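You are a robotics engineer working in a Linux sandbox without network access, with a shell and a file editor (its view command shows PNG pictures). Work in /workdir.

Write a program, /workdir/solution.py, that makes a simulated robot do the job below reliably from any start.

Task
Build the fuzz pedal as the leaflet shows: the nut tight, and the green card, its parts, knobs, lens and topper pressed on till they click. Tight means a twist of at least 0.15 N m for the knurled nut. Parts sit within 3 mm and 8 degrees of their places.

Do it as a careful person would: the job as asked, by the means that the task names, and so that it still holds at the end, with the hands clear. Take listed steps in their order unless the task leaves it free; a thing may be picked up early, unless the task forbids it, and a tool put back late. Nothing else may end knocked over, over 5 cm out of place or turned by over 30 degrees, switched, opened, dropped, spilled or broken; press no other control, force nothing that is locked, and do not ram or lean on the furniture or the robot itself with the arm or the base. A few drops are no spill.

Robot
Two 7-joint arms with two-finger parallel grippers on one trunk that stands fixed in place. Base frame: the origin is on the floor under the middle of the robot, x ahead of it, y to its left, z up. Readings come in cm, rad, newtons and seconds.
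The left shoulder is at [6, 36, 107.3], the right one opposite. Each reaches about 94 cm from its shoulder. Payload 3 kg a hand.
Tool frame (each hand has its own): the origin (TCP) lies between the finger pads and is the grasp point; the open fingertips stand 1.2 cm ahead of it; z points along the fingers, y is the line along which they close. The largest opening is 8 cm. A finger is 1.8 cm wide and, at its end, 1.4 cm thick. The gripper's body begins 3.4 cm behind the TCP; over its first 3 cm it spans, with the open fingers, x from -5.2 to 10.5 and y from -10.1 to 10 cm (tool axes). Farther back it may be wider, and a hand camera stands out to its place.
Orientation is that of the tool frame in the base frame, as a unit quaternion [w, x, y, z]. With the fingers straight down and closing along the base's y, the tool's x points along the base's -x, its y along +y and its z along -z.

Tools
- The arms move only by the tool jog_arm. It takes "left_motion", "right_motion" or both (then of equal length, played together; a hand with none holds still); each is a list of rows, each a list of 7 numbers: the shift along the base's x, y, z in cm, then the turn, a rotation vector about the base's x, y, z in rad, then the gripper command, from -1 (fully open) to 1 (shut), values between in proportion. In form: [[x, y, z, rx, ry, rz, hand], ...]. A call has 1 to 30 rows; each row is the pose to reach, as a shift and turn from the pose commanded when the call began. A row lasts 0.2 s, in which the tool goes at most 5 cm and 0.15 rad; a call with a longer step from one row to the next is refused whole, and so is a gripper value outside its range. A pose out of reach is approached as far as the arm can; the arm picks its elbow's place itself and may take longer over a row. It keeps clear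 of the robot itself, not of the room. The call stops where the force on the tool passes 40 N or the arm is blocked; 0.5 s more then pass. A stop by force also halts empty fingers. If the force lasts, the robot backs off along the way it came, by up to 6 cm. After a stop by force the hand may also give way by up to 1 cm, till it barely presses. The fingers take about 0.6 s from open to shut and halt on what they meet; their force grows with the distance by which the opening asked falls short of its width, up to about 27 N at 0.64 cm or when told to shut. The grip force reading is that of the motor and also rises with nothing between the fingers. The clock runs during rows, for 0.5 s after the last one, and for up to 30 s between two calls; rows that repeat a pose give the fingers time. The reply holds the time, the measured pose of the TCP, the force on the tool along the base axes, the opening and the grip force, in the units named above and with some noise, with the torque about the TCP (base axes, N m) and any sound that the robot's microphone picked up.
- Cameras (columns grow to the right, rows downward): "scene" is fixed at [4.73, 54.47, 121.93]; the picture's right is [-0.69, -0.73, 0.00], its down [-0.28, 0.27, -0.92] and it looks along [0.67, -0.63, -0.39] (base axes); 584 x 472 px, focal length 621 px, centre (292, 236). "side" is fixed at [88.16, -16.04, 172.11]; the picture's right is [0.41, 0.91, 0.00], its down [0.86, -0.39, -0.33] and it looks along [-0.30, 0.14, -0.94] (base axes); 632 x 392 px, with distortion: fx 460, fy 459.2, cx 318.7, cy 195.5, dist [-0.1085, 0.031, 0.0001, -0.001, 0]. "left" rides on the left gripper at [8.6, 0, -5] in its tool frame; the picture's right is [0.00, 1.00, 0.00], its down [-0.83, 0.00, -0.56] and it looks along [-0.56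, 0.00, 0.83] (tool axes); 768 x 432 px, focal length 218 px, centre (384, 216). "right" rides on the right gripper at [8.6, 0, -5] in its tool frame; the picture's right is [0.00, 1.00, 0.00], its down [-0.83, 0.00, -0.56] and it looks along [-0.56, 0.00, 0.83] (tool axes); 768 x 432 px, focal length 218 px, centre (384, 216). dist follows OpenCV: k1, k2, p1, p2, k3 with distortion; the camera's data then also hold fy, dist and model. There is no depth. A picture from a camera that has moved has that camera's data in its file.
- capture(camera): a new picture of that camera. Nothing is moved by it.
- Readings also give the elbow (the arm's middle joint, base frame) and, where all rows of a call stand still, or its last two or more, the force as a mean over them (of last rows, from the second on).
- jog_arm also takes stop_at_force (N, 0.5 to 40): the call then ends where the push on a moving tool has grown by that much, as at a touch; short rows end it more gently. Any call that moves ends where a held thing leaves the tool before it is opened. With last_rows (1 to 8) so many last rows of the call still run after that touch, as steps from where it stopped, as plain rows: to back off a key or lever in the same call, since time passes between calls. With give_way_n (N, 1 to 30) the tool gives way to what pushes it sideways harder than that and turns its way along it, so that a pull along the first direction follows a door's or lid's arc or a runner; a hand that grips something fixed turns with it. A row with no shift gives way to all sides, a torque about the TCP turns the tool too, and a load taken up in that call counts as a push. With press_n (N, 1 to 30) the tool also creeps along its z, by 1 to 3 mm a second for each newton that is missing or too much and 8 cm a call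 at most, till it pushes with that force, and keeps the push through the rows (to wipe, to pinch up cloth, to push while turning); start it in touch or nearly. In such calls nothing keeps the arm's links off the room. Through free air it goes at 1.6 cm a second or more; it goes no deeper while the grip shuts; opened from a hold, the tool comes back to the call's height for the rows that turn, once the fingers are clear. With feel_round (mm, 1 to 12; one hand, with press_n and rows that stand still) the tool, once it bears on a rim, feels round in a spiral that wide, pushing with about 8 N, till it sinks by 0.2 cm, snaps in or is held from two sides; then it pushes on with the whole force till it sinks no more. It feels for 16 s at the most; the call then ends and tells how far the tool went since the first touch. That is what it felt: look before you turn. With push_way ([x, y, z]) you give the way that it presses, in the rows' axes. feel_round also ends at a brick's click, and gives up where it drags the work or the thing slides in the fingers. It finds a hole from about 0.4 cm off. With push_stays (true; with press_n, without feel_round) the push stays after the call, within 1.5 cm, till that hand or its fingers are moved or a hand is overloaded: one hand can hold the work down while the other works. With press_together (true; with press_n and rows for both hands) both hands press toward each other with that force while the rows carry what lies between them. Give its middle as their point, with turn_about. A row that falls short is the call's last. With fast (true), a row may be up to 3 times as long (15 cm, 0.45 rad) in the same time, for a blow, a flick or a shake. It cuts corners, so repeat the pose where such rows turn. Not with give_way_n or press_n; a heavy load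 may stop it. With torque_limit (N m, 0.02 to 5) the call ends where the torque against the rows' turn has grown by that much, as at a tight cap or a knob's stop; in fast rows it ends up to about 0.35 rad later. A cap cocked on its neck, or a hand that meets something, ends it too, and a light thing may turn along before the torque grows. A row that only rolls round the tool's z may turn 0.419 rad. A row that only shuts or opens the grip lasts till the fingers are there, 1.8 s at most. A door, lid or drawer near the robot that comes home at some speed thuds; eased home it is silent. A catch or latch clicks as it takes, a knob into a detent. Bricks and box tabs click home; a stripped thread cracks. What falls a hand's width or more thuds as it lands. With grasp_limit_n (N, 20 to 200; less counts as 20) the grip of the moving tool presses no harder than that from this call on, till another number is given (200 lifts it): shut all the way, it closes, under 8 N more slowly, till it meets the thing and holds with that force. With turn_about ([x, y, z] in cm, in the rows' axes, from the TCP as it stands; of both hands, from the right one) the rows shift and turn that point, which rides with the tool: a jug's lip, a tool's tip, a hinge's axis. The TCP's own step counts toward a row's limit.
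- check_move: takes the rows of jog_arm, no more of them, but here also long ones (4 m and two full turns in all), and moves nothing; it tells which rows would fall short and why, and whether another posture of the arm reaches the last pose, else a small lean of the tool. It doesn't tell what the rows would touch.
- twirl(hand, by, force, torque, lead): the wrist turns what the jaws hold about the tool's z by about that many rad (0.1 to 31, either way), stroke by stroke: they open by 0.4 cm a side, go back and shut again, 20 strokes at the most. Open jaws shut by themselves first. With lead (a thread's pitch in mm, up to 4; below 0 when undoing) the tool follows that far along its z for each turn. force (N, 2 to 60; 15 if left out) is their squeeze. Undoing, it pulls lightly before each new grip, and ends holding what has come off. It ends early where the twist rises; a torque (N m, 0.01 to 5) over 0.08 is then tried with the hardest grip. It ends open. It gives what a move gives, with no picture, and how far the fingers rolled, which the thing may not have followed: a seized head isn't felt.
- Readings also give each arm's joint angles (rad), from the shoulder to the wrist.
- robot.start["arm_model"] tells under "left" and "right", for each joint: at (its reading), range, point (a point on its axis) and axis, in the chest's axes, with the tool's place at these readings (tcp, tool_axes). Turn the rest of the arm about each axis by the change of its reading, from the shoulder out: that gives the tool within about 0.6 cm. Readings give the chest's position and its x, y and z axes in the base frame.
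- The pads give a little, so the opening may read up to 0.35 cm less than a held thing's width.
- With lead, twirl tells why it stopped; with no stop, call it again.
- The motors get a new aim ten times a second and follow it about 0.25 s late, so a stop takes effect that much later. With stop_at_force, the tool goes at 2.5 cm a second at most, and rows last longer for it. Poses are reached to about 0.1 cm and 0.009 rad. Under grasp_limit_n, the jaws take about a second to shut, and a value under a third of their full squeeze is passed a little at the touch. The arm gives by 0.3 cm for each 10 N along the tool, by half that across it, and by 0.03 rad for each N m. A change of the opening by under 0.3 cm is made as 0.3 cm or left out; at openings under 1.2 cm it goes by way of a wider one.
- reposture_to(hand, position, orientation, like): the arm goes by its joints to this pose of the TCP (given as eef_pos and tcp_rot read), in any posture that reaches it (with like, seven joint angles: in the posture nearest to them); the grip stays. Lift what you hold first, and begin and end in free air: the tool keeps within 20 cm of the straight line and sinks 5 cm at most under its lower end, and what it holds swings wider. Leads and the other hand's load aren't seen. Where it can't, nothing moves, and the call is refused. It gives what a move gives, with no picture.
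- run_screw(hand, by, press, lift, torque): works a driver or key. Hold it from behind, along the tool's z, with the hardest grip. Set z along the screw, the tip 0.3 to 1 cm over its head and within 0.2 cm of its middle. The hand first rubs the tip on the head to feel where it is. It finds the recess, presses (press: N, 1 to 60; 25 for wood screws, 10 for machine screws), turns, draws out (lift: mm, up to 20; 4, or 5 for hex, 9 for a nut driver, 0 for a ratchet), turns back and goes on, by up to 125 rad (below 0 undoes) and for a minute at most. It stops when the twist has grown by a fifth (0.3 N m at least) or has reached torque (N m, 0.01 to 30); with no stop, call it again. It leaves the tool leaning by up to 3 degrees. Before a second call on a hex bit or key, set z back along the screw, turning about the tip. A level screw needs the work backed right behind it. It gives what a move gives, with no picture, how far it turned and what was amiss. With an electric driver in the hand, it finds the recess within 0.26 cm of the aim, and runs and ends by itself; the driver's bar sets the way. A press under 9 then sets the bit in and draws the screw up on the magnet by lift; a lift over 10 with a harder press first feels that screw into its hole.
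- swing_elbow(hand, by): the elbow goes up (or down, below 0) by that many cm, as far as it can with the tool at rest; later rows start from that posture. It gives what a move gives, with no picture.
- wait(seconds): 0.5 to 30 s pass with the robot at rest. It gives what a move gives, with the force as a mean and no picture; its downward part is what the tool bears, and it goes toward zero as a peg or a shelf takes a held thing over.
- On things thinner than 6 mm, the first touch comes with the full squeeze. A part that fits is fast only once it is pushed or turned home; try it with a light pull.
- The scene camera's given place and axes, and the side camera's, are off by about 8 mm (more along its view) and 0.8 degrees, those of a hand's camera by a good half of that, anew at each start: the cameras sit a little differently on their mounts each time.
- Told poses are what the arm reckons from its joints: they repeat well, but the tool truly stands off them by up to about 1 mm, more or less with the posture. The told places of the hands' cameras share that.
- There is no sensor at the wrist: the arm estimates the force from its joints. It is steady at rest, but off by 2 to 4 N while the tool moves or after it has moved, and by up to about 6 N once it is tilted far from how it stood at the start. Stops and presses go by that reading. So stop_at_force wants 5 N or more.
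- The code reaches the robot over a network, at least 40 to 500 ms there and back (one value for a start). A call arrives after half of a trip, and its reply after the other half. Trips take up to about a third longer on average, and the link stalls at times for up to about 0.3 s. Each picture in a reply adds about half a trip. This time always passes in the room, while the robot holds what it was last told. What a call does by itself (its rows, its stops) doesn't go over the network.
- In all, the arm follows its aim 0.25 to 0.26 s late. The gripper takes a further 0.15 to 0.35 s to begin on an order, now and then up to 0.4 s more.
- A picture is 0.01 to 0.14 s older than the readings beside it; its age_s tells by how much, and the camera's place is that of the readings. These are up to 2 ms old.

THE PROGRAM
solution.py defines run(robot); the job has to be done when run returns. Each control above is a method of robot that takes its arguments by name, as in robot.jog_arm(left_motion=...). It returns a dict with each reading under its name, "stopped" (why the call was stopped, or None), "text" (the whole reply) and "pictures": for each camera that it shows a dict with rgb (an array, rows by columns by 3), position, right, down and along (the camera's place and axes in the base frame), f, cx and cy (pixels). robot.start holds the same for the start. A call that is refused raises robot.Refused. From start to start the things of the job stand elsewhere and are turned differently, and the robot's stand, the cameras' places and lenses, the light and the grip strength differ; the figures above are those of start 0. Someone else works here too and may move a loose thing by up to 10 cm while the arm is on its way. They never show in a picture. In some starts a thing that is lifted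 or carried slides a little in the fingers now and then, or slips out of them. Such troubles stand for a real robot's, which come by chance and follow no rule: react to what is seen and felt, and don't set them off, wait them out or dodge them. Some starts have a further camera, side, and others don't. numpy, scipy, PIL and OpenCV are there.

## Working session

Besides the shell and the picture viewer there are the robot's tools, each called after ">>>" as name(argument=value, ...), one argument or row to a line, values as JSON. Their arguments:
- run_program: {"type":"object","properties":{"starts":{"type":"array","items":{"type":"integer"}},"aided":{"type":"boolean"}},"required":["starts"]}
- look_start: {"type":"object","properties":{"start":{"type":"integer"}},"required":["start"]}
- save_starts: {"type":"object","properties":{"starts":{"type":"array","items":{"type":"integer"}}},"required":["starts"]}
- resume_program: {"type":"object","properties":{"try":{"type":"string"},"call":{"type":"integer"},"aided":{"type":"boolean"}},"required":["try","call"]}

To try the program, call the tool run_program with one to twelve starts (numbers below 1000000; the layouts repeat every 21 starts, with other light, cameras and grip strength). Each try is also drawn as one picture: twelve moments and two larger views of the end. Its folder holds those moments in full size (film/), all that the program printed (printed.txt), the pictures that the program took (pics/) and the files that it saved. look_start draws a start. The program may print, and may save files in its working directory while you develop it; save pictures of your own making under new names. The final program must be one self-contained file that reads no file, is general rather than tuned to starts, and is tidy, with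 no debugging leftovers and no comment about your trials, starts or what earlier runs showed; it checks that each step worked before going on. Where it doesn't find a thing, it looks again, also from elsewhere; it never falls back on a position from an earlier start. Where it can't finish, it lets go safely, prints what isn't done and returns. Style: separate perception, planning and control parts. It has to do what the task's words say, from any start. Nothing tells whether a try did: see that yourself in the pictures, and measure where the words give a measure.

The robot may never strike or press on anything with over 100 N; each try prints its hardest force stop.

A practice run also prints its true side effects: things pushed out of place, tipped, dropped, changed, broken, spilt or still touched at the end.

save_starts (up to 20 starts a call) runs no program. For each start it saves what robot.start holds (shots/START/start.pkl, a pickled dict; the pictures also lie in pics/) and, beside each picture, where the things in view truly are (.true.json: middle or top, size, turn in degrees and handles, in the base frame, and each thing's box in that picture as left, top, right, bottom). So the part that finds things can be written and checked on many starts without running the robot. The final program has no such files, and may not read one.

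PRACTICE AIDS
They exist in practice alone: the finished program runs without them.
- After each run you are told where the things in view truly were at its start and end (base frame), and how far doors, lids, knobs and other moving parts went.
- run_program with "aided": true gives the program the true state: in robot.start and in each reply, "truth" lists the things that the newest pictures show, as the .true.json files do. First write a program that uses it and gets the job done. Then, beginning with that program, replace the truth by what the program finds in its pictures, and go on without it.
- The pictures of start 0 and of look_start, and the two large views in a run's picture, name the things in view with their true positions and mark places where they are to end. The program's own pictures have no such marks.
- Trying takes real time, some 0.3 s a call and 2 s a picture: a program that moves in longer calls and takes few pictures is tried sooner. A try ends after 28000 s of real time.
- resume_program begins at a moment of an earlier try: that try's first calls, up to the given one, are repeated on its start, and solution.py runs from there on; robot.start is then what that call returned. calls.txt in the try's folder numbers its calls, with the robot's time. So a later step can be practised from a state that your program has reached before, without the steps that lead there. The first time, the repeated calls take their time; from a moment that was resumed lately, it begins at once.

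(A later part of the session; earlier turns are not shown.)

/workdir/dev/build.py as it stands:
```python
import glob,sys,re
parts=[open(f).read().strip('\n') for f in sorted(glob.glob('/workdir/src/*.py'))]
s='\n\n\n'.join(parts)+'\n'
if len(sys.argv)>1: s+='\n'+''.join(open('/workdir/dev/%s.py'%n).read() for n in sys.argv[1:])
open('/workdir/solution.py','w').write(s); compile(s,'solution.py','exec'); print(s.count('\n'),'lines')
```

```bash
cd /workdir && cat src/00_head.py src/10_geometry.py src/20_hand.py src/35_relief.py
```

```text
"""Builds the fuzz pedal as its leaflet shows.

The file has five parts: geometry, the models of the hand and the kit, perception, planning and control.
The job itself, step by step, stands at the end.
"""
from contextlib import suppress
from copy import copy
from functools import cached_property, lru_cache
from itertools import islice, product

import cv2
import numpy as np
from scipy.optimize import least_squares
from scipy.spatial.transform import Rotation

# ---------------------------------------------------------------------------
# Geometry (cm and radians; the hand's yaw and pitch are in degrees)
# ---------------------------------------------------------------------------

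X, Y, Z = np.eye(3)


def turn(vector):
    return Rotation.from_rotvec(vector).as_matrix()


def spin(degrees, axis=Z):
    return turn(np.radians(degrees) * np.asarray(axis, float))


def unit(v):
    return v / np.linalg.norm(v, axis=-1, keepdims=True)


def heading(v):
    return np.degrees(np.arctan2(v[1], v[0]))


def wrap(degrees, period=360):
    return (degrees + period / 2) % period - period / 2


def angle_between(a, b):
    return np.degrees(np.arccos(np.clip(np.dot(unit(a), unit(b)), -1, 1)))


def degrees_apart(first, second):
    return np.degrees(np.arccos(np.clip((np.trace(first @ second.T) - 1) / 2, -1, 1)))


@lru_cache(maxsize=4096)
def tool_axes(yaw, pitch=0.0):
    """Fingers down and closing level; a positive pitch raises the hand's camera."""
    return spin(yaw) @ spin(pitch, Y) @ np.diag([-1.0, 1.0, -1.0])


class Pose:
    """A rigid frame. Calling it takes points from that frame to the outer one."""

    def __init__(self, pos=(0, 0, 0), rot=np.eye(3)):
        self.pos, self.rot = np.array(pos, float), rot

    def __call__(self, points):
        return np.asarray(points, float) @ self.rot.T + self.pos

    def __matmul__(self, other):
        return Pose(self(other.pos), self.rot @ other.rot)

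    def local(self, points):
        return (np.asarray(points, float) - self.pos) @ self.rot

    def inverse(self):
        return Pose(-self.pos @ self.rot, self.rot.T)

    def shifted(self, by):
        return Pose(self.pos + by, self.rot)

    @property
    def yaw(self):
        return heading(self.rot[:, 0])

    @property
    def tilt(self):
        return angle_between(self.rot[:, 2], Z)


def rectangle(length, width, x=0.0, y=0.0):
    return np.array([[1, 1], [-1, 1], [-1, -1], [1, -1]]) * [length / 2, width / 2] + [x, y]


def circle(diameter, x=0.0, y=0.0, sides=20):
    a = np.arange(sides) * 2 * np.pi / sides
    return np.column_stack([np.cos(a), np.sin(a)]) * diameter / 2 + [x, y]


def lifted(outline, z):
    return np.column_stack([outline, np.full(len(outline), z)])


class Shape:
    """A thing's model: convex prisms, which block the view and the hand, and samples along its edges."""

    def __init__(self, spacing=0.25):
        self.spacing = spacing
        self.corners, self.planes = [], []
        self.samples = np.zeros((0, 13))  # point, tangent, both faces' normals, seen only as an outline

    def line(self, a, b, face=Z, other=None, smooth=False):
        a, b = np.array(a, float), np.array(b, float)
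        n = max(1, int(round(np.linalg.norm(b - a) / self.spacing)))
        points = a + np.outer((np.arange(n) + 0.5) / n, b - a)
        rest = np.concatenate([unit(b - a), face, face if other is None else other, [smooth]])
        self.samples = np.vstack([self.samples, np.column_stack([points, np.tile(rest, (n, 1))])])
        return self

    def mark(self, outline, z, face=Z):
        """A flat figure, such as a hole's rim or a printed patch."""
        points = lifted(outline, z)
        for a, b in zip(points, np.roll(points, -1, 0)):
            self.line(a, b, face)
        return self

    def prism(self, outline, z0, z1, edges="top sides foot"):
        low, high = lifted(outline, z0), lifted(outline, z1)
        walls = unit(np.cross(np.roll(low, -1, 0) - low, Z))
        normals = np.vstack([walls, Z, -Z])
        self.corners.append(np.vstack([low, high]))
        self.planes.append(np.column_stack([normals, np.append((walls * low).sum(1), [z1, -z0])]))
        for i in range(len(low)):
            j = (i + 1) % len(low)
            if "top" in edges:
                self.line(high[i], high[j], Z, walls[i])
            if "foot" in edges:
                self.line(low[i], low[j], -Z, walls[i])
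            if "sides" in edges:
                self.line(low[i], high[i], walls[i - 1], walls[i], smooth=len(low) > 4)
        return self

    def joined(self, other, pose, edges=True):
        """Takes in another shape, which stands at a pose in this one's frame."""
        for corners, planes in zip(other.corners, other.planes):
            normals = planes[:, :3] @ pose.rot.T
            self.corners.append(pose(corners))
            self.planes.append(np.column_stack([normals, planes[:, 3] + normals @ pose.pos]))
        if edges:
            s = other.samples
            turned = [s[:, i:i + 3] @ pose.rot.T for i in (3, 6, 9)]
            self.samples = np.vstack([self.samples, np.column_stack([pose(s[:, :3]), *turned, s[:, 12]])])
        return self

    def facing(self, eye):
        """The samples turned toward an eye."""
        s = self.samples
        toward = eye - s[:, :3]
        first, second = (s[:, 6:9] * toward).sum(1) > 0, (s[:, 9:12] * toward).sum(1) > 0
        return s[np.where(s[:, 12] > 0, first != second, first | second)]

    def hides(self, eye, points, margin=-0.02):
        """Which points lie behind one of the prisms, seen from an eye."""
        hidden = np.zeros(len(points), bool)
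        if len(points) == 0:
            return hidden
        low, high = np.minimum(points.min(0), eye), np.maximum(points.max(0), eye)
        for planes, corners in zip(self.planes, self.corners):
            if (corners.min(0) > high).any() or (corners.max(0) + margin < low).any():
                continue
            room = planes[:, 3] + margin - planes[:, :3] @ eye
            rate = (points - eye) @ planes[:, :3].T
            t = room / np.where(np.abs(rate) < 1e-9, 1e-9, rate)
            enter = np.where(rate < 0, t, 0).max(1)
            leave = np.where(rate >= 0, t, 0.995).min(1)
            hidden |= enter < np.minimum(leave, 0.995)
        return hidden
# ---------------------------------------------------------------------------
# Model of the hand (tool frame)
# ---------------------------------------------------------------------------

SHOULDERS = {"left": np.array([6.0, 36.0, 107.3]), "right": np.array([6.0, -36.0, 107.3])}
CAMERA_MOUNT = Pose([8.62, 0.0, -5.05], spin(-34.2, Y) @ spin(90))
FINGERTIP, WRIST = 1.22, -20.7

# Cuts through a finger and through the rest of the hand: z, x from and to, y from and to.
FINGER_CUTS = [(FINGERTIP, -0.88, 0.88, 0.0, 1.35), (-0.55, -0.9, 0.9, 0.0, 1.5),
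               (-2.1, -1.03, 1.03, 0.0, 2.6), (-3.5, -1.05, 1.05, 0.0, 2.6)]
BODY_CUTS = [[(-3.45, -1.6, 1.6, -9.7, 9.7), (-3.9, -2.3, 2.3, -10.1, 10.1), (-10.0, -3.2, 3.2, -10.4, 10.4)],
             [(-4.6, -5.3, 0.0, -1.8, 1.8), (-10.0, -5.3, 0.0, -1.8, 1.8)],
             [(-4.8, 7.0, 9.5, -1.4, 1.4), (-7.0, 4.0, 11.3, -1.4, 1.4), (-10.0, 2.0, 9.5, -1.4, 1.4)],
             [(-10.0, -5.5, 5.5, -5.5, 5.5), (-28.0, -6.5, 6.5, -6.5, 6.5)]]

# Straight edges of a shut finger, and of the gripper's body, that the hand's own camera sees.
FINGER_EDGES = np.array([[[0.687, -0.596, 1.077], [0.631, -0.147, 1.112]],
                         [[0.917, -1.415, 0.91], [0.932, -1.426, -0.301]],
                         [[0.902, -0.927, 0.802], [0.923, -0.928, -0.365]],
                         [[0.937, -1.573, -0.669], [1.029, -2.288, -1.882]],
                         [[1.061, -2.524, -2.219], [1.062, -2.53, -3.07]],
                         [[0.804, -0.789, -0.645], [-0.409, -0.79, -0.642]],
                         [[-0.879, -0.774, -0.596], [-0.904, -1.184, -1.36]]])
BODY_EDGE = np.array([[1.568, -6.0, -3.505], [1.568, 6.0, -3.505]])


def cut_corners(cut):
    z, x0, x1, y0, y1 = cut
    return np.array([[x0, y0, z], [x1, y0, z], [x1, y1, z], [x0, y1, z]])


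def both_fingers(points, opening):
    moved = points + Y * opening / 2
    return moved, moved * [1, -1, 1]


def skin(cuts, spacing):
    """Points spread over the sides and the tip of a body given by its cuts."""
    def spread(a, b):
        return np.linspace(a, b, 2 + int(np.abs(b - a).max() / spacing))

    rings = [cut_corners(c) for c in cuts]
    points = [spread(a, b) for a, b in zip(spread(rings[0][0], rings[0][1]), spread(rings[0][3], rings[0][2]))]
    for first, second in zip(rings, rings[1:]):
        for ring in np.linspace(first, second, 2 + int(abs(second[0, 2] - first[0, 2]) / (2 * spacing)))[1:]:
            points += [spread(ring[i - 1], ring[i])[1:] for i in range(4)]
    return np.vstack(points)


FINGER_SKIN = skin(FINGER_CUTS, 0.22)
BODY_SKIN = np.vstack([skin(cuts, 0.7 if cuts[0][0] > -10 else 2.0) for cuts in BODY_CUTS])


@lru_cache(maxsize=32)
def hand_edges(opening):
    shape = Shape(0.12)
    for edge in FINGER_EDGES * [1, -1, 1]:
        for a, b in both_fingers(edge, opening):
            shape.line(a, b, X)
    shape.spacing = 0.5
    return shape.line(*BODY_EDGE, X)
class Relief:
    """A height map of a rectangle of the bench. Nothing is taken to be hollow below."""

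    def __init__(self, centre, reach, cell):
        self.corner, self.cell = np.asarray(centre)[:2] - reach, cell
        rows, columns = np.round(2 * np.broadcast_to(reach, 2) / cell).astype(int) + 1
        self.heights = np.full((rows, columns), TABLE_Z, np.float32)

    def add(self, shape, pose):
        for corners in shape.corners:
            points = pose(corners)
            cells = (points[:, :2] - self.corner) / self.cell
            low = np.maximum(np.floor(cells.min(0)).astype(int), 0)
            high = np.maximum(np.ceil(cells.max(0)).astype(int) + 1, 0)
            patch = self.heights[low[0]:high[0], low[1]:high[1]]
            if patch.size:
                inside = np.zeros(patch.shape, np.uint8)
                hull = cv2.convexHull(np.round((cells - low)[:, ::-1] * 16).astype(np.int32))
                cv2.fillConvexPoly(inside, hull, 1, shift=4)
                np.maximum(patch, inside * np.float32(points[:, 2].max()), out=patch)
        return self

    def widened(self, margin):
        size = 2 * round(margin / self.cell) + 1
        return cv2.dilate(self.heights, cv2.getStructuringElement(cv2.MORPH_ELLIPSE, (size, size)))

    def cells(self, points):
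        cells = ((points[..., :2] - self.corner) / self.cell + 0.5).astype(np.int32)
        rows, columns = self.heights.shape
        return np.clip(cells[..., 0], 0, rows - 1), np.clip(cells[..., 1], 0, columns - 1)

    def at(self, points, heights=None):
        return (self.heights if heights is None else heights)[self.cells(points)]

    def lifts(self, points, maps):
        """For each of some maps like this one, how far the points have to rise to lie above it."""
        cells = self.cells(points)
        return np.array([(heights[cells] - points[:, 2]).max() for heights in maps])
```

```bash
cd /workdir && cat src/40_view.py; python3 -m pyflakes solution.py 2>&1 | head; grep -nE "open\(|import |truth|pickle|start ?[0-9]" solution.py
```

```text
# ---------------------------------------------------------------------------
# Perception: pictures, and models fitted to them
# ---------------------------------------------------------------------------

def blur(image, sigma):
    return cv2.GaussianBlur(image, (0, 0), sigma)


def pick_pixels(image, uv):
    """The image at pixel positions of any shape; zero outside. Bytes count from nought to one."""
    count, width = uv.size // 2, 1024
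    places = np.zeros((count // width + 1, width, 2), np.float32)
    places.reshape(-1, 2)[:count] = uv.reshape(-1, 2)
    values = cv2.remap(image, places, None, cv2.INTER_LINEAR)
    values = values.reshape(-1, *image.shape[2:])[:count].reshape(uv.shape[:-1] + image.shape[2:])
    return values / np.float32(255) if image.dtype == np.uint8 else values


def ramp(x, low, high):
    return np.clip((x - low) / (high - low), 0, 1)


def doubled(normals):
    """Directions as double angles, which makes opposite ones equal."""
    return np.stack([normals[..., 0] ** 2 - normals[..., 1] ** 2, 2 * normals[..., 0] * normals[..., 1]], -1)


def tint_map(image, name):
    """How much each pixel of a colour-balanced image looks like a named colour, in light or in shade."""
    r, g, b = cv2.split(image)
    top = np.maximum(np.maximum(r, g), b)
    scale = top + 0.06
    return {"red": lambda: ramp((r - g - 1.2 * np.abs(g - b)) / scale, 0.2, 0.4),
            "orange": lambda: ramp(np.minimum(r - g, 1.8 * (g - b)) / scale, 0.2, 0.3),
            "yellow": lambda: ramp((g - b - 0.8 * np.abs(r - g)) / scale, 0.14, 0.28),
            "green": lambda: ramp((g - np.maximum(r, b)) / scale, 0.08, 0.22),
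            "blue": lambda: ramp(np.minimum(b - g, 1.5 * (g - r)) / scale, 0.05, 0.14),
            "navy": lambda: ramp((g - r) / scale, 0.17, 0.23) * ramp((b - g) / scale, 0.1, 0.18),
            "black": lambda: ramp(top, 0.5, 0.36) * ramp(np.abs(b - r) / scale, 0.32, 0.2),
            "light": lambda: ramp(top, 0.22, 0.42) * ramp(np.ptp(image, axis=2) / scale, 0.36, 0.2)}[name]()


class Camera:
    """What has been learned about a hand camera: where it sits on the hand, and its colour balance."""

    def __init__(self):
        self.mount = CAMERA_MOUNT
        self.gain = np.full(3, 1 / 190, np.float32)


class View:
    """A picture from a hand camera, with the hand's pose and opening."""

    def __init__(self, picture, camera, hand, opening):
        self.picture, self.camera, self.hand, self.opening = picture, camera, hand, opening
        self.raw, self.focal, self.centre = picture["rgb"], picture["f"], np.array([picture["cx"], picture["cy"]]) - 0.5
        self.eye, self.tints = hand @ camera.mount, {}

    def renewed(self, hand=None):
        """The same picture under the camera's present calibration, optionally with the hand put elsewhere."""
        return View(self.picture, self.camera, hand or self.hand, self.opening)

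    def project(self, points):
        q = self.eye.local(points)
        return q[..., :2] / np.maximum(q[..., 2:], 0.05) * self.focal + self.centre

    def on_level(self, uv, z):
        """Where the rays through some pixels meet a level plane."""
        rays = lifted((uv - self.centre) / self.focal, 1.0) @ self.eye.rot.T
        return self.eye.pos + rays * (z - self.eye.pos[2]) / np.minimum(rays[:, 2:], -0.1)

    def scale(self, point):
        """Pixels per cm at a point."""
        return self.focal / max(self.eye.local(point)[2], 1.0)

    @cached_property
    def image(self):
        return blur(self.raw.astype(np.float32) * self.camera.gain, 0.7)

    @cached_property
    def clear(self):
        """Full where the hand itself does not fill the picture."""
        mask = np.zeros(self.raw.shape[:2], np.uint8)
        mask[3:-3, 3:-3] = 255
        rings = [cut_corners(cut) for cut in FINGER_CUTS]
        for first, second in zip(rings, rings[1:]):
            for corners in both_fingers(np.vstack([first, second]), self.opening):
                cv2.fillConvexPoly(mask, cv2.convexHull(self.project(self.hand(corners)).round().astype(np.int32)), 0)
        mask[int(self.project(self.hand(BODY_EDGE))[:, 1].min()) - 2:] = 0
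        return cv2.erode(mask, np.ones((3, 3), np.uint8))

    def sees(self, points):
        return pick_pixels(self.clear, self.project(points)) > 0.99

    @cached_property
    def edges(self):
        """Per pixel, the edge's direction as a double angle; its length is near one on the crest of a clear edge."""
        level = np.sqrt(self.image + 0.02)
        gx, gy = cv2.Sobel(level, -1, 1, 0, scale=0.125), cv2.Sobel(level, -1, 0, 1, scale=0.125)
        xx, yy, xy = (gx * gx).sum(2), (gy * gy).sum(2), (gx * gy).sum(2)
        norm = 1.6 * blur(xx + yy, 1.8) + 0.018 ** 2
        return np.dstack([(xx - yy) / norm, 2 * xy / norm])

    @cached_property
    def soft_edges(self):
        return 1.3 * blur(self.edges, 1.0)

    @cached_property
    def speckle(self):
        """High where edges of several directions lie close together, as round a small thing; zero along a line."""
        edges = self.edges * (self.clear[..., None] > 0)
        return blur(np.linalg.norm(edges, axis=2), 5.0) - np.linalg.norm(blur(edges, 5.0), axis=2)

    def tint(self, name):
        if name not in self.tints:
            self.tints[name] = (255 * tint_map(self.image, name)).round().astype(np.uint8)
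        return self.tints[name]

    def edge_normals(self, points, tangents):
        uv = self.project(points)
        along = unit(self.project(points + 0.01 * tangents) - uv + 1e-9)
        return uv, along[..., ::-1] * [1, -1]

    def nearest_edges(self, uv, normals, reach):
        """For each pixel position, the offset along its normal to the clearest edge near by, and a trust in it."""
        steps = np.arange(-reach - 1, reach + 1.01, 0.5)
        profile = pick_pixels(self.image, uv[:, None] + normals[:, None] * steps[:, None])
        slope = np.linalg.norm(profile[:, 2:] - profile[:, :-2], axis=2)
        left, middle, right = slope[:, :-2], slope[:, 1:-1], slope[:, 2:]
        noise = 0.025 + 0.045 * np.sqrt(profile.mean((1, 2)))[:, None]
        trust = (middle >= np.maximum(left, right)) * middle ** 2 / (middle ** 2 + noise ** 2)
        best = (trust * middle ** 0.3 * np.exp(-0.5 * (steps[2:-2] / (0.8 * reach)) ** 2)).argmax(1)
        at = np.arange(len(uv)), best
        bend = np.minimum(left[at] - 2 * middle[at] + right[at], -1e-6)
        return steps[2:-2][best] + np.clip(0.25 * (left[at] - right[at]) / bend, -0.5, 0.5), trust[at]


def visible_samples(shape, pose, view, blockers=(), masked=True):
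    """Points and tangents of the edges that a view should show."""
    eye = pose.local(view.eye.pos)
    samples = shape.facing(eye)
    keep = np.ones(len(samples), bool)
    if len(shape.planes) > 1:
        keep &= ~shape.hides(eye, samples[:, :3])
    points = pose(samples[:, :3])
    for other, where in blockers:
        keep &= ~other.hides(where.local(view.eye.pos), where.local(points), -0.05)
    if masked:
        keep &= view.sees(points)
    return points[keep], samples[keep, 3:6] @ pose.rot.T


def measure_edges(shape, pose, view, reach, blockers=(), masked=True):
    """For each visible sample: its point, how its picture moves with it, the offset to the edge found, and a trust."""
    points, tangents = visible_samples(shape, pose, view, blockers, masked)
    uv, normals = view.edge_normals(points, tangents)
    q = view.eye.local(points)
    pull = np.column_stack([normals, -(normals * q[:, :2]).sum(1) / q[:, 2]]) * view.focal / q[:, 2:]
    return (points, pull @ view.eye.rot.T, *view.nearest_edges(uv, normals, reach))


def robust_step(rows, offsets, trusts, reach, play, moved):
    """The change that best explains the offsets, outliers aside, and the share of the edges that it meets."""
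    rows, offsets, trusts = np.vstack(rows), np.concatenate(offsets), np.concatenate(trusts)
    step, width = np.zeros(len(play)), 0.3 * reach
    for _ in range(5):
        weights = 0.3 * trusts / (1 + ((offsets - rows @ step) / width) ** 2) ** 1.5 / width ** 2
        step = np.linalg.solve(rows.T @ (rows * weights[:, None]) + np.diag(play ** -2),
                               rows.T @ (weights * offsets) - moved / play ** 2)
    return step, float(np.sum(trusts * np.exp(-0.5 * ((offsets - rows @ step) / 0.8) ** 2)) / (len(trusts) + 1))


def fit(shape, pose, views, play, reaches=(4, 3, 2, 2), axes=np.eye(3), blockers=(), masked=True):
    """Draws a model onto the edges in some views. Returns its pose and the share of its edges that were met.

    play holds how far the pose may be off: three shifts (cm) along the axes and three turns (degrees) about them.
    shape may be a function of the view.
    """
    play = np.concatenate([play[:3], np.radians(play[3:])]) + 1e-6
    moved, met = np.zeros(6), 0.0
    for reach in reaches:
        points, pulls, offsets, trusts = zip(*(
            measure_edges(shape(view) if callable(shape) else shape, pose, view, reach, blockers, masked)
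            for view in views))
        rows = [np.hstack([pull @ axes, np.cross(p - pose.pos, pull) @ axes]) for p, pull in zip(points, pulls)]
        step, met = robust_step(rows, offsets, trusts, reach, play, moved)
        moved += step
        pose = Pose(pose.pos + axes @ step[:3], turn(axes @ step[3:]) @ pose.rot)
    return pose, met


def edge_scores(shape, pose, shifts, view, field, masked=True):
    """How well a field of edges follows the model when it is moved by each of the shifts."""
    points, tangents = visible_samples(shape, pose, view, masked=masked)
    directions = doubled(view.edge_normals(points, tangents)[1])
    return (pick_pixels(field, view.project(points + shifts[:, None])) * directions).sum((1, 2)) / (len(points) + 1)


def grid(radius, step, axes=(X, Y)):
    ticks = np.arange(-round(radius / step), round(radius / step) + 1) * step
    shifts = np.array(list(product(ticks, repeat=len(axes)))) @ np.array(axes)
    return shifts[np.linalg.norm(shifts, axis=1) <= radius + step / 2]


def calibrate_mount(camera, views):
    """Finds where the camera truly sits, from the fingers in its pictures. Returns the share of their edges met."""
    camera.mount = CAMERA_MOUNT
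    views = [view.renewed(Pose()) for view in views]

    def fingers(view):
        return hand_edges(round(view.opening, 2))

    shifts = grid(1.1, 0.12, (X, Y, Z))
    score = sum(edge_scores(fingers(v), Pose(), shifts, v, blur(v.edges, 2.0), masked=False)
                for v in views[::max(1, len(views) // 4)])
    starts = []
    for shift in shifts[np.argsort(-score)[:150]]:
        if len(starts) < 4 and all(np.linalg.norm(shift - other) > 0.25 for other in starts):
            starts.append(shift)
    pose, met = max((fit(fingers, Pose(shift), views, (1, 1, 1, 0.6, 0.6, 0.6), (6, 5, 4, 3, 2, 2), masked=False)
                     for shift in starts), key=lambda result: result[1])
    camera.mount = pose.inverse() @ CAMERA_MOUNT
    return met


def refine_mount(camera, views, solids):
    """Refines the camera's place on the hand by the fingers and by things that stand level at known heights."""
    play = np.array([0.5, 0.5, 0.5, 0.02, 0.02, 0.02] + [0.5, 0.5, 0.05] * len(solids))
    shapes, poses = map(list, zip(*solids))
    moved = np.zeros(len(play))
    for reach in (5, 4, 3, 2, 2):
        rows, offsets, trusts = [], [], []
        for view in views:
            view.eye = view.hand @ camera.mount
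            for i, (shape, pose) in enumerate([*zip(shapes, poses), (hand_edges(round(view.opening, 2)), view.hand)]):
                on_bench = i < len(solids)
                others = [solid for j, solid in enumerate(zip(shapes, poses)) if j != i and on_bench]
                points, pull, offset, trust = measure_edges(shape, pose, view, reach, others, masked=on_bench)
                row = np.zeros((len(points), len(play)))
                row[:, :6] = -np.hstack([pull @ view.hand.rot, np.cross(points - view.eye.pos, pull) @ view.hand.rot])
                if on_bench:
                    turning = np.cross(points - pose.pos, pull)[:, 2]
                    row[:, 6 + 3 * i:9 + 3 * i] = np.column_stack([pull[:, :2], turning])
                rows.append(row)
                offsets.append(offset)
                trusts.append(trust)
        step, _ = robust_step(rows, offsets, trusts, reach, play, moved)
        moved += step
        camera.mount = Pose(camera.mount.pos + step[:3], turn(step[3:6]) @ camera.mount.rot)
        poses = [Pose(pose.pos + [dx, dy, 0], turn(angle * Z) @ pose.rot)
                 for pose, (dx, dy, angle) in zip(poses, step[6:].reshape(-1, 3))]


def balance_colours(camera, views):
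    """Scales the camera's colours so that the well-lit grey bench reads one in each of them."""
    pixels = np.vstack([view.raw[view.clear > 0][::23] for view in views]).astype(np.float32)
    pixels = pixels[(np.ptp(pixels, axis=1) < 0.25 * pixels.max(1)) & (pixels.max(1) < 252)]
    camera.gain = 1 / np.median(pixels[pixels.sum(1) > np.percentile(pixels.sum(1), 45)], axis=0)
python3.13: No module named pyflakes
6:from contextlib import suppress
7:from copy import copy
8:from functools import cached_property, lru_cache
9:from itertools import islice, product
11:import cv2
12:import numpy as np
13:from scipy.optimize import least_squares
14:from scipy.spatial.transform import Rotation
```

```bash
cd /workdir && python3 dev/build.py && cp solution.py keep/solution_051.py && md5sum solution.py
```

```text
2354 lines
2f9fa291206ac3e97c1587bf61efdd0d  solution.py
```

>>> run_program(
  starts=[184,185,186,187,188,189,190,191],
)

```text
start 184: the program ran to its end; ended at 1547 s after 734 calls; force stops 0; side effects: none; picture: runs/051_start184/film.png
truly, at the start (base frame, cm): pedal battery middle [51.3, 44.9, 75.9], turned 172.0 degrees; board spacer middle [59.3, 32.6, 76.9], turned -119.0 degrees; board spacer middle [61.4, 35.2, 75.9], turned 173.0 degrees; board spacer middle [58.7, 28.3, 76.9], turned -68.0 degrees; board spacer middle [62.0, 39.4, 75.5], turned 95.0 degrees; pedal cover middle [43.0, 18.8, 77.8], turned -94.0 degrees; switch washer middle [55.0, -13.5, 77.0], turned -90.0 degrees; pedal circuit card middle [49.2, 27.2, 78.8], turned -90.0 degrees; chip middle [58.8, 8.6, 76.4], turned -107.0 degrees; film capacitor middle [49.4, -0.5, 76.6], turned -90.0 degrees; film capacitor middle [37.8, 6.5, 75.4], turned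 -176.0 degrees; knurled nut middle [52.6, -18.1, 76.4], turned 71.0 degrees; pedal knob middle [42.7, -21.9, 76.7], turned 15.0 degrees; pedal knob middle [50.1, -24.4, 76.7], turned -100.0 degrees; pedal knob middle [36.5, -10.3, 75.9], turned 92.0 degrees; lamp lens middle [38.0, -16.7, 75.5], turned -94.0 degrees
truly, at the end (base frame, cm): pedal battery middle [49.2, 8.0, 77.2], turned -90.0 degrees; board spacer middle [54.8, 10.0, 77.2], turned -119.0 degrees; board spacer middle [43.7, 6.0, 77.2], turned 154.0 degrees; board spacer middle [54.8, 6.0, 77.2], turned -66.0 degrees; board spacer middle [43.6, 10.0, 77.2], turned 84.0 degrees; pedal cover middle [49.2, 8.0, 78.2], turned -90.0 degrees; switch washer middle [45.0, 8.0, 80.1], turned -89.0 degrees; pedal circuit card middle [49.2, 8.0, 80.1], turned -90.0 degrees; chip middle [48.2, 9.5, 78.8], turned -90.0 degrees; film capacitor middle [49.5, 6.3, 79.0], turned -90.0 degrees; film capacitor middle [47.1, 6.3, 79.0], turned -90.0 degrees; knurled nut middle [45.0, 8.0, 80.7], turned 56.0 degrees; pedal knob middle [53.8, 9.4, 80.9], turned -89.0 degrees; pedal knob middle [51.2, 8.0, 80.9], turned -90.0 degrees; pedal knob middle [53.8, 6.6, 80.9], turned -90.0 degrees; lamp lens middle [48.2, 8.0, 80.6], turned -94.0 degrees
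Trying again: the knob is no longer there.
The pedal is built.

start 185: the program ran to its end; ended at 1955 s after 777 calls; force stops 0; side effects: none; picture: runs/051_start185/film.png
truly, at the start (base frame, cm): pedal battery middle [64.6, 24.0, 76.9], turned 10.0 degrees; board spacer middle [74.7, 32.6, 75.9], turned -169.0 degrees; board spacer middle [76.7, 12.8, 75.9], turned -1.0 degrees; board spacer middle [68.9, 31.9, 75.9], turned -86.0 degrees; board spacer middle [72.2, 21.5, 76.9], turned -128.0 degrees; pedal cover middle [64.2, 8.8, 77.8], turned -90.0 degrees; switch washer middle [70.0, -23.5, 77.0], turned -90.0 degrees; pedal circuit card middle [64.2, 17.2, 78.8], turned -90.0 degrees; chip middle [76.7, -15.9, 75.4], turned 7.0 degrees; film capacitor middle [70.4, -28.0, 76.4], turned -24.0 degrees; film capacitor middle [60.5, -34.9, 76.4], turned -85.0 degrees; knurled nut middle [53.1, -19.6, 76.1], turned 148.0 degrees; pedal knob middle [54.7, -31.5, 76.7], turned 68.0 degrees; pedal knob middle [51.7, -3.8, 75.9], turned 99.0 degrees; pedal knob middle [73.6, -34.1, 76.7], turned -149.0 degrees; lamp lens middle [61.4, -27.5, 76.5], turned 17.0 degrees
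truly, at the end (base frame, cm): pedal battery middle [64.3, -2.0, 77.2], turned -90.0 degrees; board spacer middle [58.7, 0.0, 77.2], turned 145.0 degrees; board spacer middle [58.7, -4.0, 77.2], turned -86.0 degrees; board spacer middle [69.9, 0.0, 77.2], turned -128.0 degrees; pedal cover middle [64.2, -2.0, 78.2], turned -90.0 degrees; switch washer middle [60.1, -2.1, 80.1], turned -90.0 degrees; pedal circuit card middle [64.3, -2.0, 80.1], turned -90.0 degrees; chip middle [63.3, -0.5, 78.8], turned -90.0 degrees; film capacitor middle [64.6, -3.7, 79.0], turned -90.0 degrees; film capacitor middle [62.2, -3.7, 79.0], turned 90.0 degrees; knurled nut middle [60.1, -2.0, 80.7], turned 77.0 degrees; pedal knob middle [68.9, -0.6, 80.9], turned -90.0 degrees; pedal knob middle [68.9, -3.4, 80.9], turned -90.0 degrees; pedal knob middle [66.3, -2.0, 80.9], turned -89.0 degrees; lamp lens middle [63.3, -2.0, 80.6], turned 18.0 degrees; switch topper middle [60.1, -2.0, 82.0], turned -95.0 degrees
The pedal is built.

start 186: the program ran to its end; ended at 17253 s after 7132 calls; force stops 0; side effects: none; picture: runs/051_start186/film.png
truly, at the start (base frame, cm): pedal battery middle [73.3, 25.4, 76.9], turned 81.0 degrees; board spacer middle [77.9, 16.3, 75.9], turned 17.0 degrees; board spacer middle [58.5, 28.5, 75.9], turned -153.0 degrees; board spacer middle [56.0, 21.5, 76.9], turned -49.0 degrees; board spacer middle [61.3, 22.8, 76.9], turned 142.0 degrees; pedal cover middle [64.2, 3.8, 77.8], turned -90.0 degrees; switch washer middle [70.0, -28.5, 77.0], turned -90.0 degrees; pedal circuit card middle [64.2, 12.2, 78.8], turned -90.0 degrees; chip middle [58.9, -36.4, 76.4], turned 101.0 degrees; film capacitor middle [52.3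, -21.4, 75.4], turned -160.0 degrees; film capacitor middle [63.8, -31.9, 76.4], turned 164.0 degrees; knurled nut middle [75.4, -37.8, 76.0], turned 10.0 degrees; pedal knob middle [73.4, -32.5, 76.7], turned -149.0 degrees; pedal knob middle [64.0, -36.2, 76.7], turned -25.0 degrees; pedal knob middle [60.5, -32.9, 76.7], turned -86.0 degrees; lamp lens middle [52.5, -9.2, 75.5], turned -121.0 degrees
truly, at the end (base frame, cm): pedal battery middle [61.2, -17.0, 76.9], turned 80.0 degrees; board spacer middle [58.6, -9.1, 77.2], turned 50.0 degrees; board spacer middle [69.7, -5.0, 77.2], turned -157.0 degrees; board spacer middle [69.7, -9.1, 77.2], turned -63.0 degrees; board spacer middle [61.3, 22.8, 76.9], turned 142.0 degrees; pedal cover middle [64.2, 3.5, 77.8], turned -90.0 degrees; switch washer middle [70.0, -28.5, 77.0], turned -90.0 degrees; pedal circuit card middle [64.2, 12.2, 78.8], turned -90.0 degrees; chip middle [58.9, -36.4, 76.4], turned 101.0 degrees; film capacitor middle [52.3, -21.4, 75.4], turned -160.0 degrees; film capacitor middle [63.8, -31.9, 76.4], turned 165.0 degrees; knurled nut middle [67.0, -22.0, 76.4], turned 11.0 degrees; pedal knob middle [61.2, -23.5, 76.7], turned -150.0 degrees; pedal knob middle [64.0, -36.2, 76.7], turned -25.0 degrees; pedal knob middle [60.5, -32.9, 76.7], turned -86.0 degrees; lamp lens middle [52.5, -9.2, 75.5], turned -121.0 degrees
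Trying again: the fingers missed the spacer.
Trying again: there is no room to take the spacer.
Trying again: there is no room to take the spacer.
Trying again: the fingers missed the spacer.
Trying again: the fingers missed the spacer.
Trying again: the fingers missed the spacer.
Trying again: the fingers missed the spacer.
Trying again: there is no room to take the spacer.
Trying again: there is no room to take the spacer.
Trying again: there is no room to take the spacer.
Trying again: the fingers missed the spacer.
Trying again: the fingers missed the spacer.
Trying again: the fingers met something beside the spacer.
Trying again: the fingers met something beside the spacer.
Trying again: the spacer is no longer there.
Trying again: the fingers met something beside the spacer.
Trying again: the fingers met something beside the spacer.
Trying again: there is no room to take the spacer.
Trying again: there is no room to take the spacer.
Trying again: the fingers missed the spacer.
Trying again: there is no room to take the spacer.
Trying again: there is no room to take the spacer.
Trying again: the pictures of the spacer disagree.
Trying again: the fingers missed the spacer.
Trying again: the fingers missed the spacer.
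Trying again: there is no room to take the spacer.
Stopped: the spacer would not go on. Not done: spacer, battery, card, red capacitor, yellow capacitor, chip, cover, washer, nut, knob, knob, knob, topper, lens.

start 187: the program ran to its end; ended at 1577 s after 743 calls; force stops 0; side effects: none; picture: runs/051_start187/film.png
truly, at the start (base frame, cm): pedal battery middle [63.7, 31.4, 75.9], turned -25.0 degrees; board spacer middle [73.4, 19.4, 75.9], turned -141.0 degrees; board spacer middle [68.2, 10.7, 76.9], turned 178.0 degrees; board spacer middle [62.0, 22.0, 76.9], turned 144.0 degrees; board spacer middle [56.7, 28.6, 75.9], turned -127.0 degrees; pedal cover middle [59.2, 3.8, 77.8], turned -90.0 degrees; switch washer middle [65.0, -28.5, 77.0], turned -90.0 degrees; pedal circuit card middle [59.2, 12.2, 78.8], turned -90.0 degrees; chip middle [56.1, -30.3, 76.4], turned -94.0 degrees; film capacitor middle [62.4, -34.7, 76.4], turned -130.0 degrees; film capacitor middle [49.6, -6.1, 76.4], turned 27.0 degrees; knurled nut middle [52.9, -37.4, 76.4], turned -68.0 degrees; pedal knob middle [65.0, -22.0, 76.7], turned -90.0 degrees; pedal knob middle [59.2, -22.0, 76.7], turned -90.0 degrees; pedal knob middle [52.3, -32.7, 76.7], turned -120.0 degrees; lamp lens middle [69.4, -34.2, 76.5], turned 34.0 degrees
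truly, at the end (base frame, cm): pedal battery middle [59.3, -7.0, 77.2], turned -90.0 degrees; board spacer middle [53.7, -5.0, 77.2], turned -171.0 degrees; pedal cover middle [59.3, -7.0, 78.2], turned -90.0 degrees; switch washer middle [55.1, -7.0, 80.1], turned -90.0 degrees; pedal circuit card middle [59.3, -7.0, 80.1], turned -90.0 degrees; chip middle [58.3, -5.5, 78.8], turned -90.0 degrees; film capacitor middle [59.6, -8.7, 79.0], turned -90.0 degrees; film capacitor middle [57.2, -8.7, 79.0], turned 90.0 degrees; knurled nut middle [55.1, -7.0, 80.7], turned -83.0 degrees; pedal knob middle [63.9, -5.6, 80.9], turned -90.0 degrees; pedal knob middle [63.9, -8.4, 80.9], turned -89.0 degrees; pedal knob middle [61.3, -7.0, 80.9], turned -90.0 degrees; lamp lens middle [58.3, -7.0, 80.6], turned 34.0 degrees; switch topper middle [55.1, -7.0, 82.0], turned -115.0 degrees
The pedal is built.

start 188: the program ran to its end; ended at 2826 s after 1305 calls; force stops 0; side effects: none; picture: runs/051_start188/film.png
truly, at the start (base frame, cm): pedal battery middle [58.9, 16.5, 76.9], turned -81.0 degrees; board spacer middle [64.7, 23.1, 76.9], turned 0.0 degrees; board spacer middle [82.5, 10.2, 75.9], turned -90.0 degrees; board spacer middle [77.1, 11.0, 76.9], turned 5.0 degrees; board spacer middle [65.3, 27.7, 75.9], turned -150.0 degrees; pedal cover middle [69.2, 3.8, 77.8], turned -90.0 degrees; switch washer middle [75.0, -28.5, 77.0], turned -90.0 degrees; pedal circuit card middle [69.2, 12.2, 78.8], turned -90.0 degrees; chip middle [58.1, -18.7, 76.0], turned 151.0 degrees; film capacitor middle [59.6, -7.0, 76.4], turned 55.0 degrees; film capacitor middle [63.4, -15.5, 76.6], turned -90.0 degrees; knurled nut middle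 [59.1, -33.9, 76.4], turned 104.0 degrees; pedal knob middle [75.2, -33.8, 76.7], turned -177.0 degrees; pedal knob middle [61.8, -38.8, 76.7], turned 180.0 degrees; pedal knob middle [79.5, -35.9, 76.7], turned -53.0 degrees; lamp lens middle [76.1, -37.3, 76.5], turned 0.0 degrees
truly, at the end (base frame, cm): pedal battery middle [69.3, -7.0, 77.2], turned -90.0 degrees; board spacer middle [63.7, -9.0, 77.2], turned -1.0 degrees; board spacer middle [74.9, -5.1, 77.2], turned -89.0 degrees; board spacer middle [74.9, -9.0, 77.2], turned -23.0 degrees; board spacer middle [63.7, -5.0, 77.2], turned 163.0 degrees; pedal cover middle [69.2, 3.5, 77.8], turned -90.0 degrees; switch washer middle [75.0, -28.5, 77.0], turned -90.0 degrees; pedal circuit card middle [69.2, -7.0, 80.1], turned -90.0 degrees; chip middle [63.2, -20.4, 77.0], turned 150.0 degrees; film capacitor middle [69.5, -8.7, 79.0], turned 90.0 degrees; film capacitor middle [67.1, -8.7, 79.0], turned -90.0 degrees; knurled nut middle [59.1, -33.9, 76.4], turned 104.0 degrees; pedal knob middle [75.2, -33.8, 76.7], turned -177.0 degrees; pedal knob middle [61.8, -38.8, 76.7], turned 180.0 degrees; pedal knob middle [70.7, -20.5, 76.7], turned -53.0 degrees; lamp lens middle [76.1, -37.3, 76.5], turned 0.0 degrees
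Trying again: the arm fell short.
Trying again: there is no room to take the chip.
Trying again: there is no room to take the chip.
Trying again: there is no room to take the chip.
Trying again: there is no room to take the chip.
Trying again: there is no room to take the chip.
Trying again: there is no room to take the chip.
Trying again: there is no room to take the chip.
Trying again: there is no room to take the chip.
Trying again: there is no room to take the chip.
Trying again: there is no room to take the chip.
Stopped: the chip would not go on. Not done: chip, cover, washer, nut, knob, knob, knob, topper, lens.

start 189: the program ran to its end; ended at 1926 s after 867 calls; force stops 0; side effects: none; picture: runs/051_start189/film.png
truly, at the start (base frame, cm): pedal battery middle [72.4, 21.3, 76.9], turned 8.0 degrees; board spacer middle [75.3, 13.0, 75.9], turned -28.0 degrees; board spacer middle [58.9, 27.6, 75.9], turned 53.0 degrees; board spacer middle [75.7, 26.8, 75.5], turned -73.0 degrees; board spacer middle [62.7, 29.9, 75.9], turned -2.0 degrees; pedal cover middle [63.2, 3.1, 77.8], turned 87.0 degrees; switch washer middle [70.0, -28.5, 77.0], turned -90.0 degrees; pedal circuit card middle [64.2, 12.2, 78.8], turned -90.0 degrees; chip middle [72.0, -31.8, 76.4], turned 117.0 degrees; film capacitor middle [67.8, -34.7, 76.4], turned 66.0 degrees; film capacitor middle [53.9, -24.8, 76.4], turned -163.0 degrees; knurled nut middle [56.3, -38.2, 76.4], turned 90.0 degrees; pedal knob middle [73.8, -36.5, 76.7], turned 92.0 degrees; pedal knob middle [64.2, -22.0, 76.7], turned -90.0 degrees; pedal knob middle [52.4, -31.7, 75.9], turned -92.0 degrees; lamp lens middle [61.4, -37.0, 76.5], turned -15.0 degrees
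truly, at the end (base frame, cm): pedal battery middle [64.2, -7.0, 77.2], turned -90.0 degrees; board spacer middle [69.9, -8.9, 77.2], turned -28.0 degrees; board spacer middle [69.9, -4.9, 77.2], turned 84.0 degrees; board spacer middle [58.6, -9.0, 77.2], turned -4.0 degrees; board spacer middle [58.7, -4.9, 77.2], turned -4.0 degrees; pedal cover middle [64.2, -6.9, 78.2], turned -90.0 degrees; switch washer middle [60.1, -6.9, 80.1], turned -90.0 degrees; pedal circuit card middle [64.3, -7.0, 80.1], turned -90.0 degrees; chip middle [63.3, -5.5, 78.8], turned -90.0 degrees; film capacitor middle [64.6, -8.7, 79.0], turned 89.0 degrees; film capacitor middle [62.2, -8.6, 79.0], turned 90.0 degrees; knurled nut middle [60.1, -6.9, 80.7], turned 71.0 degrees; pedal knob middle [66.3, -7.0, 80.9], turned -91.0 degrees; pedal knob middle [68.9, -8.4, 80.9], turned -90.0 degrees; pedal knob middle [68.9, -5.6, 80.9], turned -89.0 degrees; lamp lens middle [63.3, -7.0, 80.6], turned -16.0 degrees
Trying again: stopped in row 7 (left hand): the held thing left the tool; the commanded pose is now the measured one.
The pedal is built.

start 190: the program ran to its end; ended at 1612 s after 680 calls; force stops 0; side effects: none; picture: runs/051_start190/film.png
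truly, at the start (base frame, cm): pedal battery middle [71.1, 18.6, 76.9], turned -95.0 degrees; board spacer middle [53.1, 9.2, 75.9], turned -169.0 degrees; board spacer middle [54.9, 18.6, 76.9], turned 160.0 degrees; board spacer middle [73.1, 11.2, 76.9], turned -137.0 degrees; board spacer middle [57.1, 27.0, 75.9], turned 142.0 degrees; pedal cover middle [62.2, -4.3, 77.8], turned -90.0 degrees; switch washer middle [70.0, -33.5, 77.0], turned -90.0 degrees; pedal circuit card middle [64.2, 7.2, 78.8], turned -90.0 degrees; chip middle [53.8, -30.0, 76.4], turned -46.0 degrees; film capacitor middle [64.4, -20.5, 76.6], turned -90.0 degrees; film capacitor middle [76.0, -25.9, 75.6], turned 7.0 degrees; knurled nut middle [58.3, -44.2, 76.4], turned 13.0 degrees; pedal knob middle [57.3, -36.0, 76.7], turned 53.0 degrees; pedal knob middle [52.3, -39.3, 75.7], turned 28.0 degrees; pedal knob middle [52.3, -19.9, 75.7], turned -121.0 degrees; lamp lens middle [64.7, -43.5, 76.5], turned 122.0 degrees
truly, at the end (base frame, cm): pedal battery middle [64.3, -12.1, 77.2], turned -90.0 degrees; board spacer middle [58.7, -14.1, 77.2], turned 164.0 degrees; board spacer middle [69.9, -10.1, 77.2], turned -141.0 degrees; board spacer middle [58.7, -10.0, 77.2], turned 144.0 degrees; pedal cover middle [64.3, -12.1, 78.2], turned -90.0 degrees; switch washer middle [60.1, -12.0, 80.1], turned -91.0 degrees; pedal circuit card middle [64.3, -12.0, 80.1], turned -90.0 degrees; chip middle [63.3, -10.5, 78.8], turned -90.0 degrees; film capacitor middle [64.6, -13.7, 79.0], turned -90.0 degrees; film capacitor middle [62.2, -13.7, 79.0], turned 90.0 degrees; knurled nut middle [60.1, -12.0, 80.7], turned -2.0 degrees; pedal knob middle [68.9, -10.6, 80.9], turned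 -90.0 degrees; pedal knob middle [66.3, -12.0, 80.9], turned -92.0 degrees; pedal knob middle [68.9, -13.4, 80.9], turned -90.0 degrees; lamp lens middle [63.3, -12.0, 80.6], turned 127.0 degrees; switch topper middle [60.1, -12.0, 82.0], turned -136.0 degrees
The pedal is built.

start 191: the program ran to its end; ended at 1828 s after 765 calls; force stops 0; side effects: none; picture: runs/051_start191/film.png
truly, at the start (base frame, cm): pedal battery middle [62.6, 30.5, 76.9], turned -147.0 degrees; board spacer middle [58.2, 23.2, 76.9], turned -163.0 degrees; board spacer middle [65.4, 15.4, 75.9], turned 17.0 degrees; board spacer middle [44.2, 32.0, 75.9], turned -14.0 degrees; board spacer middle [47.5, 30.4, 76.9], turned 28.0 degrees; pedal cover middle [54.2, 8.8, 77.8], turned -90.0 degrees; switch washer middle [60.0, -23.5, 77.0], turned -90.0 degrees; pedal circuit card middle [54.2, 17.2, 78.8], turned -90.0 degrees; chip middle [64.3, -26.6, 76.4], turned 51.0 degrees; film capacitor middle [62.7, -30.4, 76.4], turned 158.0 degrees; film capacitor middle [57.5, -32.1, 76.4], turned 166.0 degrees; knurled nut middle [52.2, -28.4, 76.4], turned 71.0 degrees; pedal knob middle [60.0, -17.0, 76.7], turned -90.0 degrees; pedal knob middle [42.6, -15.5, 75.7], turned -20.0 degrees; pedal knob middle [41.6, -12.6, 75.9], turned -78.0 degrees; lamp lens middle [65.8, -12.1, 75.6], turned -92.0 degrees
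truly, at the end (base frame, cm): pedal battery middle [54.2, -2.1, 77.2], turned -89.0 degrees; board spacer middle [59.9, -0.1, 77.2], turned -162.0 degrees; board spacer middle [59.9, -4.1, 77.2], turned 14.0 degrees; board spacer middle [48.6, -0.1, 77.2], turned -15.0 degrees; board spacer middle [48.6, -4.1, 77.2], turned 28.0 degrees; pedal cover middle [54.2, -2.1, 78.2], turned -90.0 degrees; switch washer middle [50.0, -2.1, 80.1], turned -90.0 degrees; pedal circuit card middle [54.3, -2.1, 80.1], turned -90.0 degrees; chip middle [53.3, -0.6, 78.8], turned -90.0 degrees; film capacitor middle [54.6, -3.8, 79.0], turned 90.0 degrees; film capacitor middle [52.2, -3.8, 79.0], turned 90.0 degrees; knurled nut middle [50.1, -2.1, 80.7], turned 50.0 degrees; pedal knob middle [58.9, -3.5, 80.9], turned -90.0 degrees; pedal knob middle [56.3, -2.1, 80.9], turned -90.0 degrees; pedal knob middle [58.9, -0.7, 80.9], turned -91.0 degrees; lamp lens middle [53.3, -2.1, 80.6], turned 14.0 degrees
The pedal is built.
```

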